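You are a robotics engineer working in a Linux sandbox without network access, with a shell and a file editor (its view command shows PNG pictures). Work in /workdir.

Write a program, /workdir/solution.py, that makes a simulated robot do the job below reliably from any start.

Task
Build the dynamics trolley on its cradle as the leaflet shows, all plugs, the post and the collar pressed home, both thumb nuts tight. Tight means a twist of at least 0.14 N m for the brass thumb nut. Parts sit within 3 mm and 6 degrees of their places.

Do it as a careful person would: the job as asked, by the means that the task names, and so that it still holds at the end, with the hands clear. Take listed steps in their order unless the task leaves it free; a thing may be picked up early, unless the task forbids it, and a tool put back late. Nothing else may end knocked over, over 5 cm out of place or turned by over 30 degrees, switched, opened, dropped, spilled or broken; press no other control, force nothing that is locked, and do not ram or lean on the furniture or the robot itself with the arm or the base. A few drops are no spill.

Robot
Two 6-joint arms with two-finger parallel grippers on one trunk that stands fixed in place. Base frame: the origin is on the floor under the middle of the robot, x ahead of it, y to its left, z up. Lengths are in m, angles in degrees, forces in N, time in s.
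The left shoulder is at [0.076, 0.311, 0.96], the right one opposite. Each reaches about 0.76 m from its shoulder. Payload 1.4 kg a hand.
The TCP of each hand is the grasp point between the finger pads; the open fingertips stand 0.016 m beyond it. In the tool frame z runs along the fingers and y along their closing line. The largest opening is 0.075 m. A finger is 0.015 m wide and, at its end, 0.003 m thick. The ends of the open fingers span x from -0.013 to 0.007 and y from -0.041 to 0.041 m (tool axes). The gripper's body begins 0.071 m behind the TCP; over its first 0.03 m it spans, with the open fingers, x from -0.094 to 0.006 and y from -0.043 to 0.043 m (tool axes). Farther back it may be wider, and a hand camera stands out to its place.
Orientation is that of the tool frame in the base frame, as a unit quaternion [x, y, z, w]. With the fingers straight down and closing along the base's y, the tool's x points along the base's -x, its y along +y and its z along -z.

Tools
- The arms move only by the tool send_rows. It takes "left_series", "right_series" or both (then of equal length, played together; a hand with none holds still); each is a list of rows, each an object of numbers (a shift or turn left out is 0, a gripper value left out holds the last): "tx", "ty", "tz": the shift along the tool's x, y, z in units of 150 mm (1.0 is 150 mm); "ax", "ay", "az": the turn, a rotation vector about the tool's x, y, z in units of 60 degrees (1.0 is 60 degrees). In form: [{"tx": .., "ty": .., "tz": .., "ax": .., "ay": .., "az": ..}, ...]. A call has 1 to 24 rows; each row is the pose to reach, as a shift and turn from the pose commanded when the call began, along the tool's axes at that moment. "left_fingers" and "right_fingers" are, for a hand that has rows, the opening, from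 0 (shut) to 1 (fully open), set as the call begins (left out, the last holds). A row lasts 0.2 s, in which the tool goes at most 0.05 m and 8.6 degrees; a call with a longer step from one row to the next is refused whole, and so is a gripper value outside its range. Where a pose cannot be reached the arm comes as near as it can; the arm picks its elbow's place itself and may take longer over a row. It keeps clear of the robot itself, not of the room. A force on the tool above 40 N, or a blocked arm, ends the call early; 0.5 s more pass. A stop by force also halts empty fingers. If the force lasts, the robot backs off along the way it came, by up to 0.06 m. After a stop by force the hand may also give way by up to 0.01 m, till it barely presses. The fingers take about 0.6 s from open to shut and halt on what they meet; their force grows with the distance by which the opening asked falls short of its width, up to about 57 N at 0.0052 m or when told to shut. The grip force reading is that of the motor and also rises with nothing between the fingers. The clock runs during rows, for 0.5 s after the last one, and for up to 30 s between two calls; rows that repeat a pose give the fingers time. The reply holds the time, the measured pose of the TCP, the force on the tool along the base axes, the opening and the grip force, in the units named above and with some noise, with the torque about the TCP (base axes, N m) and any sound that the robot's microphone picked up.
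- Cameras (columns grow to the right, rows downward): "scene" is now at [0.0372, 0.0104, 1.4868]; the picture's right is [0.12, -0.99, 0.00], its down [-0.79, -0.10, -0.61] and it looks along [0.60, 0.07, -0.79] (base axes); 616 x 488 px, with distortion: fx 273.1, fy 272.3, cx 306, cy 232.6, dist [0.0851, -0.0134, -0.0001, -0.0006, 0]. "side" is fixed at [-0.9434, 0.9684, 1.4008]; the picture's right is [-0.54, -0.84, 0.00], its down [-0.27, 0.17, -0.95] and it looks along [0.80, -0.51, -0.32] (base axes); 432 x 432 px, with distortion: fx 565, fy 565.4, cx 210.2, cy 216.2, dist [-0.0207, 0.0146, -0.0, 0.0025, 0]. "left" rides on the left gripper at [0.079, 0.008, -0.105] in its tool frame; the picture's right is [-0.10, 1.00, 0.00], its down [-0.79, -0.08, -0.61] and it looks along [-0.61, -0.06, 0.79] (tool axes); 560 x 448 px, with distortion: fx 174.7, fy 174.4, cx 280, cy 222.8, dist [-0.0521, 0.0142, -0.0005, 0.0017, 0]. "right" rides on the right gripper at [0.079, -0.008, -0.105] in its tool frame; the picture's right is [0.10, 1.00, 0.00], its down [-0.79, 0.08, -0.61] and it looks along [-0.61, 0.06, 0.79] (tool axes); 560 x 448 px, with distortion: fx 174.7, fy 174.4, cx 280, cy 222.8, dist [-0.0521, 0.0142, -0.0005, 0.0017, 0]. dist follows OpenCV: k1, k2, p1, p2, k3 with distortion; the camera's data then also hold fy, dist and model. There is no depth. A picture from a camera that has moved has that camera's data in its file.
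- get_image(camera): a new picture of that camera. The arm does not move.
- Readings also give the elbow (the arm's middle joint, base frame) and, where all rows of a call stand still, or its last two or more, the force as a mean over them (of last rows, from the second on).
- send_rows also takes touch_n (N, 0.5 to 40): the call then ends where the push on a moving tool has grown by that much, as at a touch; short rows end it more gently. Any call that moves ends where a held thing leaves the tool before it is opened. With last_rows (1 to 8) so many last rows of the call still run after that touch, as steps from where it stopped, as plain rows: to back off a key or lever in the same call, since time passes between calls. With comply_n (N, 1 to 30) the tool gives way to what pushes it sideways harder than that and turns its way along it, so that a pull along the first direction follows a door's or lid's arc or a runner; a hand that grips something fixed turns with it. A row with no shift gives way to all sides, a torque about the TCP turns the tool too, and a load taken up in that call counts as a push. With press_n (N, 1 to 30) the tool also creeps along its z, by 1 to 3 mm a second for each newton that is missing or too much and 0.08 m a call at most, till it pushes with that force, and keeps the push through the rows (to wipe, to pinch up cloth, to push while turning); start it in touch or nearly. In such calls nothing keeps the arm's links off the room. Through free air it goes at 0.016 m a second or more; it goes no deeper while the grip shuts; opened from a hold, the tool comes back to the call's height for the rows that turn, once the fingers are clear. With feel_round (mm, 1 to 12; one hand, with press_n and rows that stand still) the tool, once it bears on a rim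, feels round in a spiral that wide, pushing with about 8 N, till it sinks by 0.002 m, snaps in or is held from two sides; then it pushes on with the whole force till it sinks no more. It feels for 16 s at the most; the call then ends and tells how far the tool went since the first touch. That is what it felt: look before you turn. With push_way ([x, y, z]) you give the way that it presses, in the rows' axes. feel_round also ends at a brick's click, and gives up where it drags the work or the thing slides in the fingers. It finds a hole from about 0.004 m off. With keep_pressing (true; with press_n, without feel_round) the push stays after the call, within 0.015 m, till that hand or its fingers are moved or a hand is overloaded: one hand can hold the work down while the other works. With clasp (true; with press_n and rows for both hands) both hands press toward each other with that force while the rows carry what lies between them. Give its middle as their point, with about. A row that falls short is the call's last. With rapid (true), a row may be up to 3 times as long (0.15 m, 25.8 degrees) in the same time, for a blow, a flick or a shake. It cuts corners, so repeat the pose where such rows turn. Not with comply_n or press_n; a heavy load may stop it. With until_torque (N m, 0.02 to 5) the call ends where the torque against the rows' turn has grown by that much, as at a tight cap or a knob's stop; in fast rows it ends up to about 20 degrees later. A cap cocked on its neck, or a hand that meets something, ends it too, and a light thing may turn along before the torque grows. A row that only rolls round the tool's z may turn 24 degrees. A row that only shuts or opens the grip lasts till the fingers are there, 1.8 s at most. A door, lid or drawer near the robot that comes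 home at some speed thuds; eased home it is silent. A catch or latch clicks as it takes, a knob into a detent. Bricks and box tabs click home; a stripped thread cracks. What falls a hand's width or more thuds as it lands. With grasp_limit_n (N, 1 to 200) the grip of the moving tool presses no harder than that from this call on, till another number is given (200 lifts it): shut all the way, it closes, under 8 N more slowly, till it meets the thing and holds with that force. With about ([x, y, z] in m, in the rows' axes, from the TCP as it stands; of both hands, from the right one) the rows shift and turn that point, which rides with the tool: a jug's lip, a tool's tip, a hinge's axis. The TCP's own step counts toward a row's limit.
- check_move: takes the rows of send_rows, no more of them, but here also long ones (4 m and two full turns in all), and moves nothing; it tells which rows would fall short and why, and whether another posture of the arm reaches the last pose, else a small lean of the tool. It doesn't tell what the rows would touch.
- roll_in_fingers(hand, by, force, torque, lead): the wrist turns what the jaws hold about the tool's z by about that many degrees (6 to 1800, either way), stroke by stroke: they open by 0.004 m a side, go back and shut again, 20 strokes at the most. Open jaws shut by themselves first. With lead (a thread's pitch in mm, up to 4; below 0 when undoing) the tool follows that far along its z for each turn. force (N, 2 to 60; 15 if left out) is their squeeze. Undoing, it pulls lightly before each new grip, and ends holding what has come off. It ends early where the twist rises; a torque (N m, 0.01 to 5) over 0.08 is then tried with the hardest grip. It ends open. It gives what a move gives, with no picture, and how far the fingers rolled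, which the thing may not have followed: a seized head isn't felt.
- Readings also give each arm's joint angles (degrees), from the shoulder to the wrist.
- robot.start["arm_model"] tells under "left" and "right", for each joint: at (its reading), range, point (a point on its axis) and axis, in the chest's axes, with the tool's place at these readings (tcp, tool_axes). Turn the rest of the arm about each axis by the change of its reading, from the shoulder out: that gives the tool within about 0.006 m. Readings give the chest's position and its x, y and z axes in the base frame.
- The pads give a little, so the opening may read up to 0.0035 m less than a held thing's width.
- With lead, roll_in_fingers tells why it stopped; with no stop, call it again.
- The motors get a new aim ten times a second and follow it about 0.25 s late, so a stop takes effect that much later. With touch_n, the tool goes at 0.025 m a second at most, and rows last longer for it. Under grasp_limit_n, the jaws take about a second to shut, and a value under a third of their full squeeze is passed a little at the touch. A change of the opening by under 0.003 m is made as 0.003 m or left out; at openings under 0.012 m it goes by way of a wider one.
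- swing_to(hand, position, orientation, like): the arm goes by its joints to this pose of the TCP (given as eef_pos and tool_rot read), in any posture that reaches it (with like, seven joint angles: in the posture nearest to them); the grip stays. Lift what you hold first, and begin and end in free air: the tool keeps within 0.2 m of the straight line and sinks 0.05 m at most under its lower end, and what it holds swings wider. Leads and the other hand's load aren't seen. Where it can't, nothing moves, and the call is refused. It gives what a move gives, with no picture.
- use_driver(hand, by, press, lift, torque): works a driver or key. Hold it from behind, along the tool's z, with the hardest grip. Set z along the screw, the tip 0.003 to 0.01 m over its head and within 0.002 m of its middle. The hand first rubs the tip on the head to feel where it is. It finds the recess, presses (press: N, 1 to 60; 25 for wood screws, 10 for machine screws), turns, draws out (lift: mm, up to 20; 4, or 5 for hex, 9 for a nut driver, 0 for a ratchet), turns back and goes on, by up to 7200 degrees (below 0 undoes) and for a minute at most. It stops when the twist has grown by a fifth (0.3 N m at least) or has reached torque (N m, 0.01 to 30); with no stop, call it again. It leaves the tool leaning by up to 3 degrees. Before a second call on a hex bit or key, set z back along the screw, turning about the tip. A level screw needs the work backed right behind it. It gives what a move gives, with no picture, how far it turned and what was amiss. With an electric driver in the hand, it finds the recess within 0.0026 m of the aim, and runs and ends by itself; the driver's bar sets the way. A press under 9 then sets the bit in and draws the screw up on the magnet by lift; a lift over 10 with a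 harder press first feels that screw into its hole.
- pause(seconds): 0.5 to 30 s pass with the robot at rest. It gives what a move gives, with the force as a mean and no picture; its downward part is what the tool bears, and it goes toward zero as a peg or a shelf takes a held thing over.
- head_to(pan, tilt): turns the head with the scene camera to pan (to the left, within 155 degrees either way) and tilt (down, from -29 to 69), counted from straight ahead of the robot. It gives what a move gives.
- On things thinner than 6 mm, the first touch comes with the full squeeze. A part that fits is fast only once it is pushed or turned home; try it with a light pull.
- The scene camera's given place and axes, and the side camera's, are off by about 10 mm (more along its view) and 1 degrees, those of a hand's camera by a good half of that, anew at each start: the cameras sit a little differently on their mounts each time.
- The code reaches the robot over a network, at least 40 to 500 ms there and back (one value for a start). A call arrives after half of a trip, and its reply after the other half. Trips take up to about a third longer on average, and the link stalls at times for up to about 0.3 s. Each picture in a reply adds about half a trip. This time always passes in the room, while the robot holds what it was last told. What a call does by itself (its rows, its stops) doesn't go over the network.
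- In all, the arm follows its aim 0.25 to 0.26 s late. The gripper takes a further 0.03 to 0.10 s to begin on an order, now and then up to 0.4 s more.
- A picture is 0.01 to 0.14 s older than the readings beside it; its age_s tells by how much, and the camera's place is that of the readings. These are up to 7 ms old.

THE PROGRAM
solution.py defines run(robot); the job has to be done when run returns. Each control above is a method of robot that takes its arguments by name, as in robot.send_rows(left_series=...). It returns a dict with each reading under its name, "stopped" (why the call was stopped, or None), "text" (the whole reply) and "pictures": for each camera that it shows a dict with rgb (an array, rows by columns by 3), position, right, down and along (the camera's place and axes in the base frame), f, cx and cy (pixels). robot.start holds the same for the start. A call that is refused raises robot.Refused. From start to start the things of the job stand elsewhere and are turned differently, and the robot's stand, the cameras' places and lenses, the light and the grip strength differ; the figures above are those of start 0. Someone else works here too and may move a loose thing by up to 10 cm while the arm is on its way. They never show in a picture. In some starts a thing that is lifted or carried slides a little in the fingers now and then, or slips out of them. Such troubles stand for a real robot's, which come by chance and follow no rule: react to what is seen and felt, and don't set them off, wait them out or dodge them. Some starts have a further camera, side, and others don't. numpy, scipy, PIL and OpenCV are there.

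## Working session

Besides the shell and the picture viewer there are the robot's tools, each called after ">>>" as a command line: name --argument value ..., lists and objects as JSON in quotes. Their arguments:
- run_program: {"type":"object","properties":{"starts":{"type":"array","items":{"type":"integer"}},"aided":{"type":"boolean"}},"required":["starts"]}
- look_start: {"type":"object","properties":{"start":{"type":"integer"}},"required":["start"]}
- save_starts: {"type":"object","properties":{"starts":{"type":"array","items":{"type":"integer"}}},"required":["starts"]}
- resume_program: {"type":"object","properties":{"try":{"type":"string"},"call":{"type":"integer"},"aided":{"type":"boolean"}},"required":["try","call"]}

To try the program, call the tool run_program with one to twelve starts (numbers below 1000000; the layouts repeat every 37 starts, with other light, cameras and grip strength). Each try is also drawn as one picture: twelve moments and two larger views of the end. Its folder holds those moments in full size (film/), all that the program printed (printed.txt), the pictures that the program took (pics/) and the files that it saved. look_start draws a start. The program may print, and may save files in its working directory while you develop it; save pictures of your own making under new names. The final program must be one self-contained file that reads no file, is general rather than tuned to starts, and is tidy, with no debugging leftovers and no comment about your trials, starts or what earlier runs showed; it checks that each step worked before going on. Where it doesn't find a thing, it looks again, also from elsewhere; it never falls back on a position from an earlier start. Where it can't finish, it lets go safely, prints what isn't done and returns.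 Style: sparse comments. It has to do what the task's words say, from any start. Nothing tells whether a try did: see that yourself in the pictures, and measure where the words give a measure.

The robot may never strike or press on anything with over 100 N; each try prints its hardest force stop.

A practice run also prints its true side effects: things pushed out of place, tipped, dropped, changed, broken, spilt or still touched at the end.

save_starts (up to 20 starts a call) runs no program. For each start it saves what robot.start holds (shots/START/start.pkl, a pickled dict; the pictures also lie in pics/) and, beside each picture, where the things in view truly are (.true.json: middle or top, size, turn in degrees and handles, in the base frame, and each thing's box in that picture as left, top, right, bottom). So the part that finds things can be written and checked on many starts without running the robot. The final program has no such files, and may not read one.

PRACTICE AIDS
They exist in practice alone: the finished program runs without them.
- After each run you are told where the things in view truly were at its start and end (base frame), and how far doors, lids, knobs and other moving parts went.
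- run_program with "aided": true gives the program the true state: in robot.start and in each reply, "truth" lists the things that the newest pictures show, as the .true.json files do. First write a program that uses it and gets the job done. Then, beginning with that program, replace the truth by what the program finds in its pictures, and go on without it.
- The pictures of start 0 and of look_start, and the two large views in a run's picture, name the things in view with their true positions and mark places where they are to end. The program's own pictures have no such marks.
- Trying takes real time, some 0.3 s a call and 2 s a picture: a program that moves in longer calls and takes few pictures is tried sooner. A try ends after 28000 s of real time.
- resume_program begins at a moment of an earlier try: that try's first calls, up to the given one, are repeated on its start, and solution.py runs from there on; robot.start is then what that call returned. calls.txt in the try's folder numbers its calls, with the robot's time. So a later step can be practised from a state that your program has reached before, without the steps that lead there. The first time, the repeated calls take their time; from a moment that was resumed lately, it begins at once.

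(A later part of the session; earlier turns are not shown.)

View /workdir/tmp/a.png

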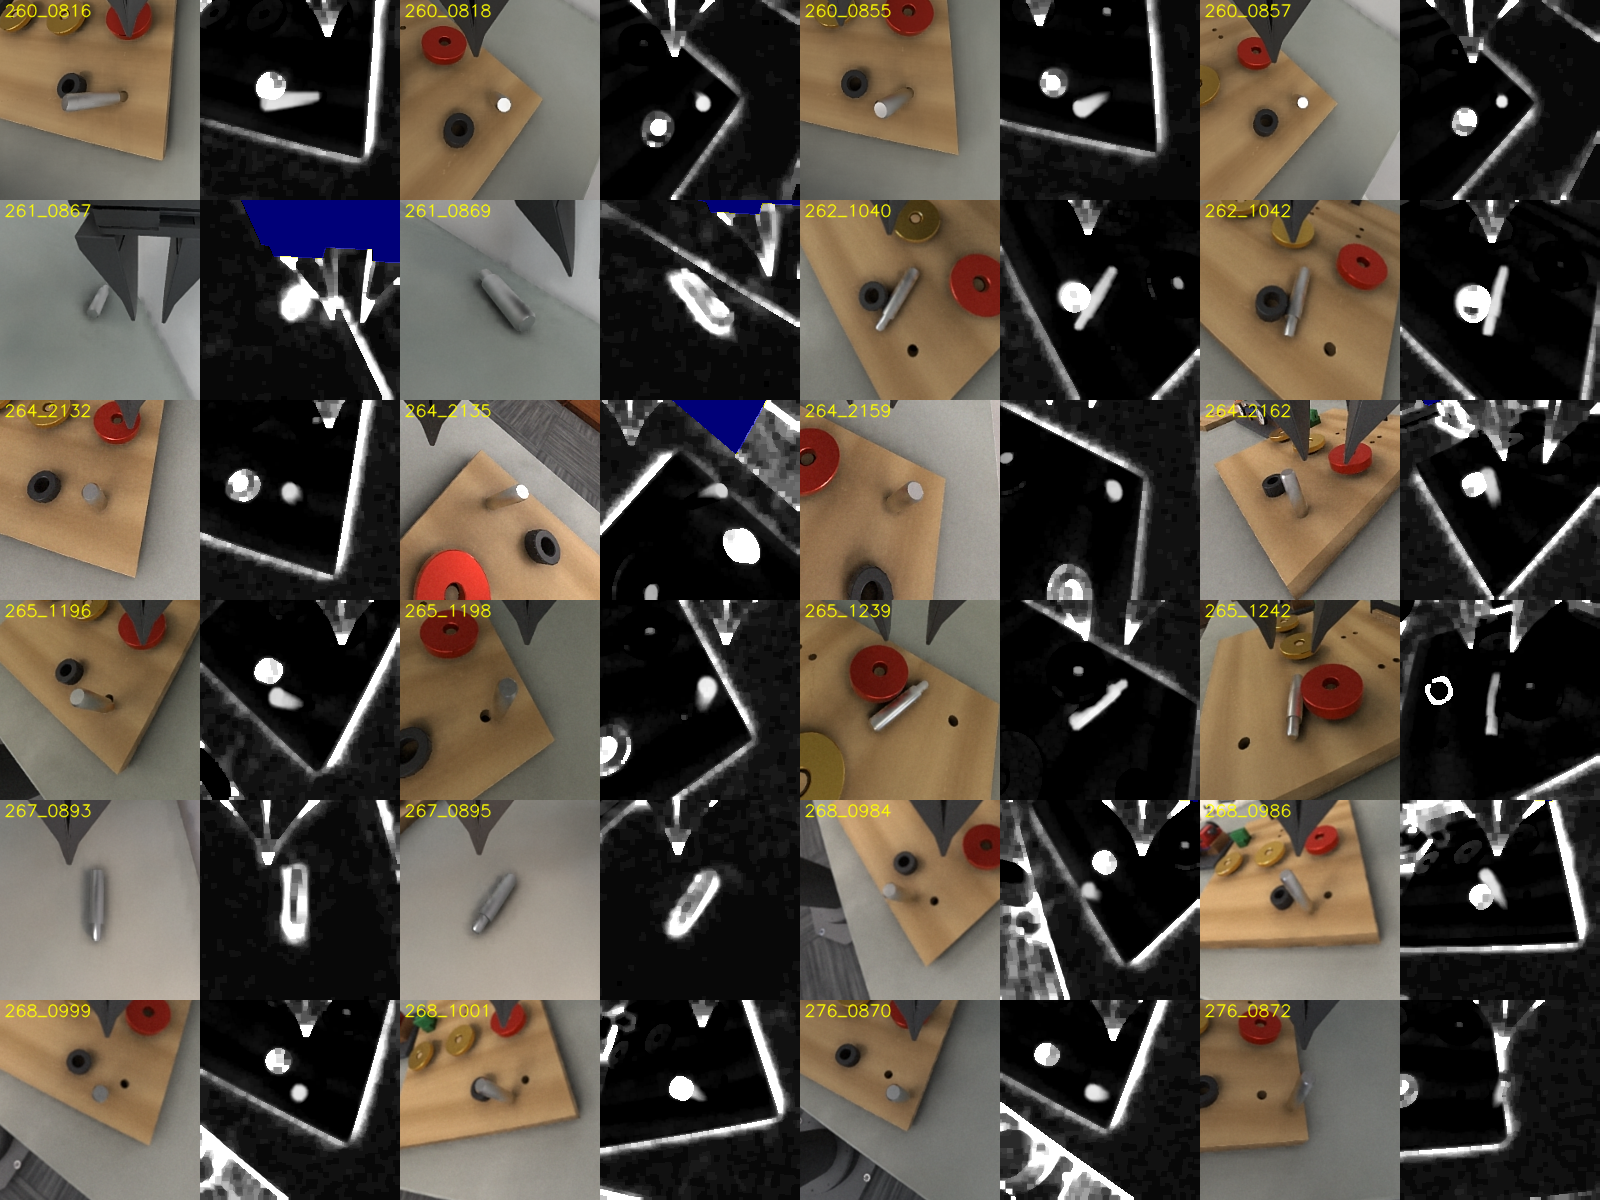

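```bash
cd /workdir; wc -l src/*; cat tmp/od.py
```

```text
   219 src/a_geom.py
   185 src/b_models.py
   142 src/c_view.py
    71 src/d_chain.py
   176 src/e_belief.py
   137 src/f_hand.py
   265 src/g_cell.py
   383 src/h_find.py
   207 src/i_plan.py
   626 src/j_build.py
    91 src/k_turn.py
   167 src/l_run.py
  2669 total
import sys; sys.path.insert(0,'/workdir/dev')
from lib import *
Dev=talkative(TOP)
import lib; lib.Builder=Dev; exec(open('/workdir/dev/drop.py').read(),vars(lib))
base={}
def case(f):
    d=pickle.load(open(f,'rb')); s=f[-12:-9]
    if s not in base:
        fs=sorted(glob.glob(f'/workdir/runs/040_start{s}/s[0-9]*.pkl'),key=lambda f:int(os.path.basename(f)[1:-4])); base[s]=load(fs[2])
    c=base[s]; shapes=[hand_shape(h,round(o)) for h,o in zip(HANDS,d['openings'])]+[b.shape for b in c.bodies()[2:]]
    d['scene']=[(sh,T) for sh,(n,T) in zip(shapes,d['poses'])]
    d['picture']=Picture(next(iter(pickle.load(open(d['raw'],'rb'))['pictures'].values())))
    return d
def oddness(picture,camera,scene,point,R=100):
    corner=picture.project(apply(inv(camera),point)).astype(int)-R
    uv=(np.stack(np.meshgrid(np.arange(2*R),np.arange(2*R)),-1)+corner).astype(float)
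    body,solid,colour=cast(camera[:3,3],picture.rays(uv)@camera[:3,:3].T,scene)
    known=tone(np.abs(colour).astype(np.float32)); seen=(colour[:,0]>=0)&picture.inside(uv).ravel()
    off=lookup(picture.tones(0.7),uv).reshape(-1,3)-known
    keys=body*100+solid
    whole=np.median(off[seen],0); 
    for key in np.unique(keys[seen]):
        m=seen&(keys==key); off[m]-=np.median(off[m],0) if m.sum()>3000 else whole
    off=off.reshape(2*R,2*R,3); known=known.reshape(off.shape); seen=seen.reshape(2*R,2*R)
    way=(tone(np.array(GREY))-known)[...,1:]
    greyer=np.clip((off[...,1:]*way).sum(-1)/((way**2).sum(-1)+0.02),0,1)
    light=(np.clip(off[...,0]*300+128,0,255)*seen+128*~seen).astype(np.uint8)
    streak=np.abs(light.astype(np.float32)-cv2.medianBlur(light,31))/300
    streak=cv2.morphologyEx(np.clip(streak/0.1,0,1),cv2.MORPH_CLOSE,np.ones((5,5)))
    odd=np.where(norm(way)>0.2,greyer,streak)*seen
    odd=cv2.morphologyEx(odd.astype(np.float32),cv2.MORPH_OPEN,np.ones((4,4)))
    return odd,seen,corner
if __name__=='__main__':
    ims=[]
    for a in sys.argv[1:]:
        d=case(f'posts/{a}.pkl'); p=np.array(d['truth']['centre'])*1000 if d['truth']['centre'][2]>.7 else d['spot']
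        t=time.time(); odd,seen,(u,v)=oddness(d['picture'],d['camera'],d['scene'],p); R=100
        uv=(np.stack(np.meshgrid(np.arange(2*R),np.arange(2*R)),-1)+(u,v)).astype(float)
        rgb=np.clip(lookup(d['picture'].rgb,uv),0,255)[...,::-1].astype(np.uint8); g=np.stack([odd*255+~seen*120,odd*255,odd*255],-1).astype(np.uint8)
        ims.append(lab(np.ascontiguousarray(np.hstack([rgb[::-1,::-1],g[::-1,::-1]])),a))
    print(time.time()-t); grid(ims,4)
```

```bash
cd /workdir; cat src/h_find.py
```

```text
class Finder(Cell):
    """Finds the cradle, the boards and the parts."""

    HEAD_POSES = ((0, 52), (20, 48), (-20, 48), (0, 62))

    def __init__(self, robot):
        super().__init__(robot)
        self.kinds, self.parts, self.boards, self.memories = make_kinds(), [], [], []
        self.cradle = self.add('cradle', cradle_shape(), self.table, np.eye(4))
        self.chassis = self.add('chassis', chassis_shape(), self.cradle, np.eye(4), (0.6, 0.6, 0.2), (0.1, 0.1, 0.5))
        for extras, places in BOARDS:
            board = self.add('board', Shape(BOARD, *extras), self.table, np.eye(4))
            board.place = None
            self.boards.append(board)
            for name, place in places:
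                kind = self.kinds[name]
                part = self.add(name, kind.shape, board, place, (0.6, 0.6, 0.3), (0.4, 0.4, 0.5))
                part.kind, part.turned, part.tries = kind, 0, 0
                part.seated = part.snapped = part.forced = part.stuck = part.slid = False
                self.parts.append(part)
        self.knob = self.add('stand', self.kinds['stand'].shape, self.boards[1], at(0, -25, 22))
        self.knob.kind = self.kinds['stand']

    def add(self, name, shape, parent, local, shift=0, degrees=0):
        body = Body(self.belief, name, shape, parent, local, np.zeros(6))
        body.loosen(spread(shift, degrees))
        body.found, body.rested, body.missed, body.failed = True, body.pose, [], []
        self.things.append(body)
        return body

    def family(self, body):
        return [body] + [member for child in self.things if child.parent is body for member in self.family(child)]

    def park(self):
        for hand in self.hands:
            if np.abs(hand.q - hand.home).max() > 0.1:
                self.travel(hand, hand.home)

    def overview(self, pan, tilt):
        self.call(self.robot.head_to, pan=pan, tilt=tilt)
        picture = self.take_picture(None)
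        self.head.put(None, picture.stated, np.zeros(6))
        self.head.loosen(spread((8, 8, 15), 1.0), picture.stated)
        return picture

    def top_view(self, picture, camera, height):
        """Points in a level plane over the table, and their tones as under a neutral light."""
        grid = np.stack(np.meshgrid(np.arange(170, 900, 3.0), np.arange(-800, 800, 3.0), TABLE + height, indexing='ij'), -1)[:, :, 0]
        local = apply(inv(camera.pose), grid)
        uv = picture.project(local)
        tones, seen = lookup(picture.tones(0.7), uv), picture.inside(uv) & (local[..., 2] > 0)
        middle = seen & (np.abs(grid[..., 0] - 520) < 220) & (np.abs(grid[..., 1]) < 650)
        tones = tones - np.median(tones[middle], 0) + tone(1.07 * np.array(GREY))
        return grid, np.where(seen[..., None], tones, 9)

    @staticmethod
    def spots(grid, likeness, size, count):
        """The middles of the best patches of about that size."""
        score = cv2.GaussianBlur(likeness.astype(np.float32), (0, 0), size / 10)
        for _ in range(count):
            k = np.unravel_index(score.argmax(), score.shape)
            if score[k] > 0.08:
                yield grid[k]
            score[norm(grid - grid[k]) < size] = 0

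    def guess(self, picture, camera, body, poses, reach, blur):
        """Tries the body at each pose with level shifts within reach; returns the best scores and shifted poses."""
        bodies, scores, shifted = self.bodies(), np.zeros(len(poses)), list(poses)
        wanted = [bodies.index(b) for b in self.family(body)]
        for n, pose in enumerate(poses):
            body.local = inv(body.parent.pose) @ pose
            outline = Outline(picture, camera.pose, [(b.shape, b.pose) for b in bodies], wanted, 2.0)
            if len(outline.uv) >= 10:
                pick = self.belief.random.permutation(len(outline.uv))[:160]
                slope = outline.slope[pick, :, :2]
                line = np.linspace(-reach, reach, min(int(reach * np.median(norm(slope)) / blur) * 2 + 3, 31))
                shifts = np.array(list(itertools.product(line, line)))
                uv = outline.uv[pick] + np.einsum('nij,kj->kni', slope, shifts)
                score = (outline.match(uv, blur, 1.2 * blur + 0.5, pick) - 0.15).sum(1) / np.sqrt(len(pick))
                scores[n], shifted[n] = score.max(), at(*shifts[score.argmax()]) @ pose
        body.local = inv(body.parent.pose) @ shifted[scores.argmax()]
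        return scores, shifted

    def viewpoints(self, hand, point, distance, aside=-0.3):
        """Tool poses from which the hand's camera sees the point clear of the fingers, the sight lines, and their lengths."""
        heading = np.degrees(np.arctan2(*(point - hand.chain.points[0])[1::-1]))
        yaws = np.array([at(*point) @ turn(EZ, heading + a) for a in range(-100, 101, 20)])
        pitches = np.array([turn(EY, 180 - a) for a in range(-15, 106, 15)])
        rolls = np.array([turn(EZ, a) for a in range(-120, 121, 30)])
        backs = np.array([at(*-hand.mount[:3, 3] - k * distance * unit(np.array([aside, 0, 1]))) for k in (1, 1.2, 1.45, 1.75, 2.1)])
        tools = (yaws[:, None, None, None] @ pitches[:, None, None] @ rolls[:, None] @ backs).reshape(-1, 4, 4)
        tools = tools[hand.room(tools) > 8]
        if len(tools):
            tools = tools[self.gaps(tools, hand_points(hand.name, hand.opening, False), 25) >= 25]
        sights = point - (tools @ hand.mount)[:, :3, 3]
        return tools, unit(sights), norm(sights)

    def view(self, hand, point, distance, choice=0):
        """Takes the camera to a viewpoint; each choice looks from another side."""
        tools, sights, lengths = self.viewpoints(hand, point, distance)
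        costs = 50 * (lengths / distance + sights[:, 2]) + 0.15 * np.degrees(np.abs(hand.joints(tools) - hand.home)[:, 3:]).sum(1)
        for _ in range(choice if len(tools) else 0):
            costs += 100 * (sights @ sights[costs.argmin()] > 0.83)
        for T in tools[np.argsort(costs)]:
            if self.clearance(hand, [hand.joints(T)], 20)[0] >= 20:
                self.travel(hand, T)
                return True
        return False

    def nearest_hands(self, point):
        return sorted(self.hands, key=lambda hand: norm(hand.chain.points[0] - point))

    def on_table(self):
        return [b for root in [self.cradle] + self.boards + self.parts if root.parent is self.table and root.found for b in self.family(root)]

    def surroundings(self, part):
        root = part
        while root.parent in self.things:
            root = root.parent
        if root is part and part.parent not in self.hands:
            return [b for b in self.on_table() if b is not part and norm(b.pose[:3, 3] - part.pose[:3, 3]) < 300]
        return [b for b in self.family(root) if b is not part]

    def showing(self, part, eyes):
        """How well a part's edges match the last pictures of some hands."""
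        bodies, total, count = self.bodies(), 0, 0
        for eye in eyes:
            outline = Outline(eye.picture, eye.camera.pose, [(b.shape, b.pose) for b in bodies], [bodies.index(part)])
            if len(outline.uv):
                share = min(len(outline.uv), 60)
                total, count = total + share * outline.match().mean(), count + share
        return total / (count + 5)

    def locate(self, part, eyes, guesses, frame=None, trust=1):
        """Fits a part to those pictures from one guess after another, till it shows well.

        A guess is a place and its doubt; trust is put in the first one."""
        before, best = self.belief.save(), (-np.inf, None, None)
        for n, (local, doubt) in enumerate(guesses):
            for order in itertools.permutations(eyes) if n else [eyes]:
                self.belief.restore(before)
                part.local = local
                part.loosen(doubt, frame)
                for eye in order:
                    self.belief.fit(eye.picture, eye.camera, self.bodies(), [part])
                score, jump = self.showing(part, eyes), norm((part.local - local)[:3] @ np.r_[part.shape.centre, 1])
                merit = score - 0.01 * jump - 0.03 * max(jump - 9, 0)
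                merit -= 0.16 * trust / len(eyes) + 0.15 * (n > 2) if n else 0.01 * jump
                if merit > best[0]:
                    best = merit, score, self.belief.save()
            if best[0] > (0.63 if n < 2 else 0.2) and (n or trust):
                break
        self.belief.restore(best[2])
        return best[1]

    def find_fixtures(self):
        fixtures = [(self.cradle, BLUE, 45, 150)] + [(board, WOOD, 22, 260) for board in self.boards]
        for pan, tilt in self.HEAD_POSES:
            picture = self.overview(pan, tilt)
            for body, *_ in fixtures:
                body.local = at(z=-2000)
            for body, colour, height, size in fixtures:
                grid, tones = self.top_view(picture, self.head, height)
                spots = self.spots(grid, likeness(tones, colour), size, 3)
                poses = [at(x, y, TABLE) @ turn(EZ, yaw) for x, y, _ in spots for yaw in range(-138, -40, 6)]
                self.guess(picture, self.head, body, poses, 36, 1.6)
                body.put(self.table, body.local, spread((25, 25, 0.2), (0.05, 0.05, 4)))
            scores = self.belief.see(picture, self.head, self.bodies(), self.on_table())
            if all(scores.get(body, 0) > 0.45 for body, *_ in fixtures):
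                self.table.shape, self.room.shape = room_shapes(*self.cradle.pose[:2, 3])
                return scores
        raise Trouble('the cradle and the boards were not found')

    def look_over(self, hand, fixture):
        for choice in range(3):
            self.view(hand, fixture.middle, 270, choice)
            scores = self.look(hand, *self.family(fixture))
            if scores.get(fixture, 0) > 0.45:
                return scores
        raise Trouble(f'the {hand.name} camera does not show the {fixture.name}')

    def survey(self):
        for hand in self.hands:
            self.swing(hand, hand.q)
        for hand in self.hands:
            self.travel(hand, hand.home)
        seen = self.find_fixtures()
        for hand, board in zip(self.hands, sorted(self.boards, key=lambda b: -b.pose[1, 3])):
            for fixture in (board, self.cradle):
                seen.update((body, max(score, seen.get(body, 0))) for body, score in self.look_over(hand, fixture).items())
            self.travel(hand, hand.home)
        for part in self.parts:
            if seen.get(part, 0) < 0.25:
                self.lose(part)
        for board in self.boards:
            board.place = inv(self.cradle.pose) @ board.pose

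    def lose(self, part):
        """Takes a part out of the known scene, and keeps where it has last been and where it has last rested."""
        if part.found:
            part.near = part.middle
            part.rested = part.rested if part.parent in self.hands else part.pose
        part.put(self.table, at(z=-2000), np.zeros(6))
        part.found = False

    def memorise(self):
        """Keeps the first and the latest picture of the table, against which a strayed part shows."""
        self.park()
        self.memories[1:] = [(self.overview(*self.HEAD_POSES[0]).tones(0.7), [body.pose for body in self.things])]

    def news(self, picture, tones, poses):
        """How much each pixel has darkened or changed its hue since such a picture, but for where known things have come or gone."""
        change = picture.tones(0.7) - tones
        change = np.clip(10 * norm(np.minimum(change - np.median(change, (0, 1)), (0, 9, 9))) - 0.4, 0, 1).astype(np.float32)
        known = [apply(hand.pose, hand_shape(hand.name, 90).corners) for hand in self.hands]
        for body, pose in zip(self.things, poses):
            known += [apply(T, body.shape.corners) for T in (pose, body.rested, body.pose) if norm((pose - body.pose)[:3, 3]) > 8]
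        for corners in known:
            hull = cv2.convexHull(picture.project(apply(inv(self.head.pose), corners)).astype(np.int32))
            cv2.polylines(cv2.fillConvexPoly(change, hull, 0), [hull], True, 0, 5)
        return change

    def strange(self, picture, colour, memories):
        """Where on the table the head sees a change, or a small patch of a colour, that nothing known explains."""
        grid, tones = self.top_view(picture, self.head, 18)
        eye = self.head.pose[:3, 3]
        colours = cast(eye, unit(grid - eye).reshape(-1, 3), [(b.shape, b.pose) for b in self.bodies()])[2].reshape(grid.shape)
        known = tone(cv2.GaussianBlur(np.abs(colours).astype(np.float32), (0, 0), 1))
        way = tone(np.array(colour)) - known
        share = np.clip(((tones - known) * way).sum(-1) / ((way ** 2).sum(-1) + 0.03), 0, 1.3)
        like = np.minimum(share, 1) * np.exp(-0.5 * (norm(tones - known - share[..., None] * way) / 0.2) ** 2)
        plain = (colours[..., 0] >= 0) & (self.table.shape.distance(apply(inv(self.table.pose), grid), 30) < 24)
        like = np.maximum(like - cv2.medianBlur((like * plain * 255).astype(np.uint8), 25) / 255, 0)
        if memories:
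            change = np.mean([self.news(picture, *memory) for memory in memories], 0)
            like += 0.7 * lookup(change, picture.project(apply(inv(self.head.pose), grid)))[..., 0]
        return grid, like * plain

    def likely_spots(self, part):
        """The spots, on the head's sight lines, at which a lost part may be."""
        for n, (pan, tilt) in enumerate(self.HEAD_POSES):
            self.park()
            picture = self.overview(pan, tilt)
            self.belief.see(picture, self.head, self.bodies(), self.on_table())
            grid, like = self.strange(picture, part.kind.colour, [] if n else self.memories)
            like *= 0.3 + 0.7 * np.exp(-(norm((grid - part.near)[..., :2]) / 200) ** 4)
            spots = list(self.spots(grid, like, 30, 3))
            for k, reach in itertools.product(range(len(spots)), (2, 1.2) if part.kind.shape.radius > 40 else ()):
                spots[k] = np.average(grid, (0, 1), like ** 2 * (norm(grid - spots[k]) < reach * part.kind.shape.radius))
            eye, middle = self.head.pose[:3, 3], apply(part.rested, part.kind.shape.centre)
            spots.insert(1, eye + (middle - eye) * (grid[0, 0, 2] - eye[2]) / (middle[2] - eye[2]))
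            yield from spots

    def floors(self, spot):
        """The places on the table, or on what stands there, over which the head would see a small thing at that spot."""
        sight = self.head.pose[:3, 3] - spot
        line = spot + np.arange(0, 96, 4.0)[:, None] * sight / sight[2]
        columns = line[:, None] - np.arange(0, 22.0)[:, None] * EZ
        solid = self.gaps(np.eye(4), columns[:, :, None], 1) < 0.5
        found = [np.r_[spot[:2], self.table.pose[2, 3]]] if not solid[0, :15].any() else []
        for column, hits in zip(columns, solid):
            floor = column[hits.argmax()]
            if hits.argmax() > 4 and all(abs(floor[2] - other[2]) > 5 for other in found):
                found.append(floor)
        return np.array(found[:5] or [np.r_[spot[:2], TABLE + height] for height in (0, 22)])

    def inspect(self, part, spot):
        """Looks at a spot from two sides and puts the part there as it fits best; returns the evidence that it is there."""
        hand, floors, kind, size = self.nearest_hands(spot)[0], self.floors(spot), part.kind, part.kind.shape.radius
        notch, middle = min(10, 500 / size), apply(part.rested, kind.shape.centre)
        poses = [at(*floor) @ turn(EZ, yaw) @ rest for floor in floors for rest in resting_poses(kind)
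                 if not (kind.plug and rest[2, 2] > 0.97 and floor[2] < TABLE + 5)
                 for yaw in np.arange(0, notch if kind.round and abs(rest[2, 2]) > 0.9 else 360, notch)]
        if norm(floors - middle).min() < size + 25:
            poses += [at(*middle) @ turn(EZ, k * notch / 2) @ at(*-middle) @ part.rested for k in range(-8, 9)]
        total, views = 0, []
        for second in (False, True):
            self.lose(part)
            point = apply(poses[0], kind.shape.centre) if second else floors.mean(0) + 10 * EZ
            if not self.view(hand, point, max(170, 2.2 * size), second + len(part.missed) % 3):
                return 0
            self.look(hand, *self.on_table())
            views.append((hand.picture, hand.camera.pose))
            reach, blur = (5, 1.0) if second else (max(22, 0.35 * size), 1.6)
            scores, poses = self.guess(hand.picture, hand.camera, part, poses, reach, blur)
            order = np.argsort(-(total + scores))[:50]
            total, poses = (total + scores)[order], [poses[k] for k in order]
        part.put(self.table, inv(self.table.pose) @ poses[0], spread((2, 2, 0.8), (1.5, 1.5, 5)))
        score = self.belief.see(hand.picture, hand.camera, self.bodies(), [part]).get(part, 0)
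        self.mind_pins(part, views)
        margin = np.r_[part.middle - self.table.shape.low[0], self.table.shape.high[0] - part.middle][[0, 1, 3, 4]].min()
        return (0.5 * score + 0.06 * total[0] - 0.2 * self.was_missed(part)) * (margin > 2)

    @staticmethod
    def was_missed(part):
        """Whether the part could not be had where it is thought to be."""
        return any(norm(place - part.middle) < 25 for place in part.missed)

    def mind_pins(self, part, views):
        """A loose plug's block looks the same several ways round. Its shiny pins and eye, which show as faint streaks, tell which."""
        if part.name not in ('keeper', 'tow eye', 'buffer') or part.pose[2, 2] > 0.97:
            return
        shape, turns = part.shape, [np.eye(4), turn(EX, 180)]
        wires = [(middle + z * EZ, EZ) for middle in shape.centres[-4::2] for z in range(-4, 2)]
        if part.name == 'tow eye':
            wires += [(shape.centres[1] + 6 * R[:3, 0], R[:3, 1]) for R in (turn(EZ, a) for a in range(80, 281, 20))]
            turns = [T @ turn(EY, a) for T in turns for a in range(0, 360, 90)]
        places, ways = np.array(wires).swapaxes(0, 1)

        def evidence(local):
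            pose, total = part.parent.pose @ local, 0
            if apply(pose, shape.corners)[:, 2].min() < apply(part.pose, shape.corners)[:, 2].min() - 2:
                return -np.inf
            points, scene = apply(pose, places), [(shape, pose)] + [(b.shape, b.pose) for b in self.things if b is not part]
            for picture, camera in views:
                sights = unit(points - camera[:3, 3])
                body, solid, _ = cast(camera[:3, 3], sights, scene)
                lines = points[:, None] + unit(np.cross(sights, ways @ pose[:3, :3].T))[:, None] * np.arange(-5, 6)[:, None]
                tones = lookup(picture.tones(0.5), picture.project(apply(inv(camera), lines)))[..., 0]
                streaks = np.abs(tones - np.linspace(tones[:, 0], tones[:, -1], 11, axis=1))[:, 2:-2].max(1)
                clear = (body == 0) & (solid > 0) & (np.abs(tones[:, 0] - tones[:, -1]) < 0.3)
                total += (np.minimum(streaks, 0.35) - 0.11) @ clear
            return total

        best = max((part.local @ at(*shape.centres[0]) @ T @ at(*-shape.centres[0]) for T in turns), key=evidence)
        if angle(best, part.local) > 45:
            part.put(part.parent, best, spread((1, 1, 0.6), (1.5, 1.5, 2)))

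    def search(self, part):
        """Inspects one likely spot after another; returns the hand that has found the part."""
        self.lose(part)
        tried, sure = [], max(part.kind.shows, 0.1) + 0.35

        def is_at(spot, least):
            evidence = self.inspect(part, spot)
            tried.append((evidence, spot))
            if evidence <= least:
                self.lose(part)
            part.found = evidence > least
            return part.found

        for spot in self.likely_spots(part):
            if all(norm(spot - other) > 15 for _, other in tried) and is_at(spot, sure):
                return self.nearest_hands(spot)[0]
        evidence, spot = max(tried, key=lambda entry: entry[0], default=(0, None))
        if evidence > sure - 0.15 and is_at(spot, sure - 0.2):
            return self.nearest_hands(spot)[0]
        raise Trouble(f'the {part.name} was not found')

    def refind(self, part):
        """Looks from two sides whether a part is about where it should be, and searches for it if not; returns the hand that looked."""
        doubts = sum((part.parent is self.table, self.was_missed(part), part.kind.shows < 0))
        if part.found and doubts < 2:
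            part.loosen(spread((3, 3, 2), 5))
            point = part.middle
            hand, scores, views = self.nearest_hands(point)[0], [], []
            for choice in range(2):
                if self.view(hand, point, 170, choice):
                    scores.append(self.look(hand, *self.surroundings(part), part).get(part, 0))
                    views.append((hand.picture, hand.camera.pose))
            if scores and max(scores) > part.kind.shows + 0.2 and np.mean(scores) > part.kind.shows + 0.08:
                self.mind_pins(part, views)
                return hand
        return self.search(part)


def resting_poses(kind):
    """The ways in which a part can lie on a level surface, with its middle over the origin."""
    hard = [s for s in kind.shape.solids if s.hard]
    middle = np.average([s.corners.mean(0) for s in hard], 0, [s.hull.volume for s in hard])
    planes = Solid(np.vstack([s.corners for s in hard]), None).planes
    heights = -(planes[:, :3] @ middle + planes[:, 3])
    poses, downs = [], []
    for k in np.argsort(heights):
        down = planes[k, :3]
        stable = (planes[:, :3] @ (middle + heights[k] * down) + planes[:, 3]).max() < 0.01
        if stable and all((kind.same[:, :3, :3] @ other @ down).max() < 0.97 for other in downs):
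            downs.append(down)
            T = np.eye(4)
            side = unit(np.cross(down, (0.36, 0.48, 0.8)))
            T[:3, :3] = side, np.cross(side, down), -down
            poses.append(at(z=heights[k]) @ T @ at(*-middle))
    return poses
```

```bash
cd /workdir; cat src/l_run.py
```

```text
class Builder(Turner):
    """Works through the leaflet and deals with what goes wrong."""

    ATTEMPTS = 9

    def __init__(self, robot):
        super().__init__(robot)
        self.todo = list(STEPS)

    def pick_up(self, part, whim):
        """Takes a part in hand; returns the grips that bring it to its seat."""
        if part.kind.thin and part.parent is self.knob.parent:
            self.draw_near(part, whim)
        _, grips = self.plan(part, None, whim)
        if grips is None:
            part.missed.append(part.middle)
            raise Trouble(f'no grip brings the {part.name} to its place')
        self.grasp(part, grips[0])
        return grips

    def pass_card(self, card, whim):
        """Passes the card from hand to hand till it can be set in, with a good look before each step."""
        for _ in range(5):
            self.examine(card)
            _, grips = self.plan(card, self.grip_on(card), whim)
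            if grips is None:
                break
            if len(grips) > 1:
                self.hand_over(card, grips[1])
            if len(grips) < 3:
                return
        raise Trouble('no grip brings the card to its place')

    def bring(self, part, attempt):
        """Takes a part from wherever it is to its seat; returns the hands that have it in view."""
        whim, grips = 0.5 * min(attempt, 3), None
        if self.holder(part) and not part.kind.thin:
            if attempt % 3 != 2 and not part.slid:
                _, grips = self.plan(part, self.grip_on(part), whim)
            if grips is None:
                self.set_down(part)
        if part.snapped or part.stuck:
            return []
        if not self.holder(part):
            if attempt or not part.found:
                eye = self.refind(part)
                if self.is_home(part) or part.kind.pressed and self.is_started(part) and attempt % 3 != 2:
                    return [eye]
            grips = self.pick_up(part, whim)
        if part.kind.thin and (grips is None or len(grips) > 1):
            self.pass_card(part, whim)
        else:
            for grip in grips[1:]:
                self.hand_over(part, grip)
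            if attempt and part.kind.plug:
                self.examine(part)
        eyes = self.insert(part)
        self.release(part)
        return eyes

    def come_to_rest(self, hand):
        part = hand.held
        if part and part.parent is not hand:
            hand.held = None
        elif part and not self.grips_something(hand):
            hand.held = None
            self.lose(part)
        self.relax(hand)
        if not hand.synced:
            self.swing(hand, hand.q + hand.bias)

    def get_clear(self, hand):
        other, part = self.other(hand), hand.held
        if not part and other.held and norm(hand.pose[:3, 3] - other.pose[:3, 3]) < 150:
            self.back_off(hand, other.held)
        elif part and (part.snapped or part.stuck or part.kind.pressed and self.is_started(part)):
            self.release(part)
        elif self.clearance(hand, [hand.q], 10)[0] < 10:
            if part:
                self.draw_out(part)
                self.slide(hand, at(z=part.travel + 10) @ hand.pose, 6, free=False)
            else:
                self.let_go(hand)

    def withdraw(self):
        """Gets both hands into free air, whatever they were doing."""
        loaded_first = sorted(self.hands, key=lambda hand: -norm(hand.aim - hand.q))
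        empty_first = sorted(self.hands, key=lambda hand: hand.held is not None)
        for action, hands in ((self.come_to_rest, loaded_first), (self.get_clear, empty_first)):
            for hand in hands:
                with contextlib.suppress(Trouble):
                    action(hand)

    def persist(self, what, action):
        """Calls an action with the number of the attempt till it works."""
        for attempt in range(self.ATTEMPTS):
            try:
                if attempt:
                    self.withdraw()
                return action(attempt)
            except FAULTS as trouble:
                print(f'{what.capitalize()}, attempt {attempt + 1}: {trouble}.')
        raise Trouble(f'{what} failed')

    def lean(self, card):
        """Lets the card go in a little aslant, as its slot allows, if the arms are too short to hold it upright there."""
        poses, widths, costs, *_ = card.kind.grips
        for degrees, hand in itertools.product((0, 1.5, -1.5, 3, -3, 4.5, -4.5), self.hands):
            stand = Stand(self, hand, card, card.carrier.pose @ card.place @ turn(EX, degrees), poses, widths, card.travel + 18, 1)
            stand.costs[stand.room < 4] = np.inf
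            if len(stand.choice(costs, 6)) == 6:
                card.place = card.place @ turn(EX, degrees)
                return

    def mount(self, name, carrier, place, travel):
        part = self.current = min((p for p in self.parts if p.name == name and not p.seated), key=lambda p: not p.found)
        part.carrier, part.place, part.travel = next(b for b in self.things if b.name == carrier), place, travel

        if part.kind.thin:
            self.lean(part)

        def fit(attempt):
            if not attempt:
                self.memorise()
            eyes = self.bring(part, attempt) if not part.seated else []
            if not part.seated:
                self.confirm(part, eyes, attempt > 2)
            for eye in eyes[1:]:
                self.travel(eye, eye.home)

        self.persist(f'fitting the {name}', fit)
        if name == 'nut':
            self.persist('tightening the nut', lambda attempt: self.tighten(part))
        if name == 'clip':
            # A plug can snap in a little aslant, which would show on the card.
            self.persist('pressing the clip flat', lambda attempt: attempt > 1 or self.poke(part, attempt))

    def build(self):
        self.persist('looking round', lambda attempt: self.survey())
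        while self.todo:
            self.mount(*self.todo[0])
            del self.todo[0]
        self.persist('putting the board back', self.put_back)
        self.persist('parking the hands', lambda attempt: self.park())

    def give_up(self):
        """Lays down what is held and takes the hands away, as far as that can be done."""
        def lay_down():
            for part in filter(self.holder, self.parts):
                self.set_down(part)

        for action in (self.withdraw, lay_down, self.put_back, self.park):
            try:
                action()
            except FAULTS as trouble:
                print(f'While clearing away: {trouble}.')


def run(robot):
    builder = Builder(robot)
    try:
        builder.build()
    except Trouble as trouble:
        builder.give_up()
        print(f'Stopped: {trouble}. Not done:', ', '.join(name for name, *_ in builder.todo) or 'parking the hands')
    else:
        print('The trolley is built.')
```

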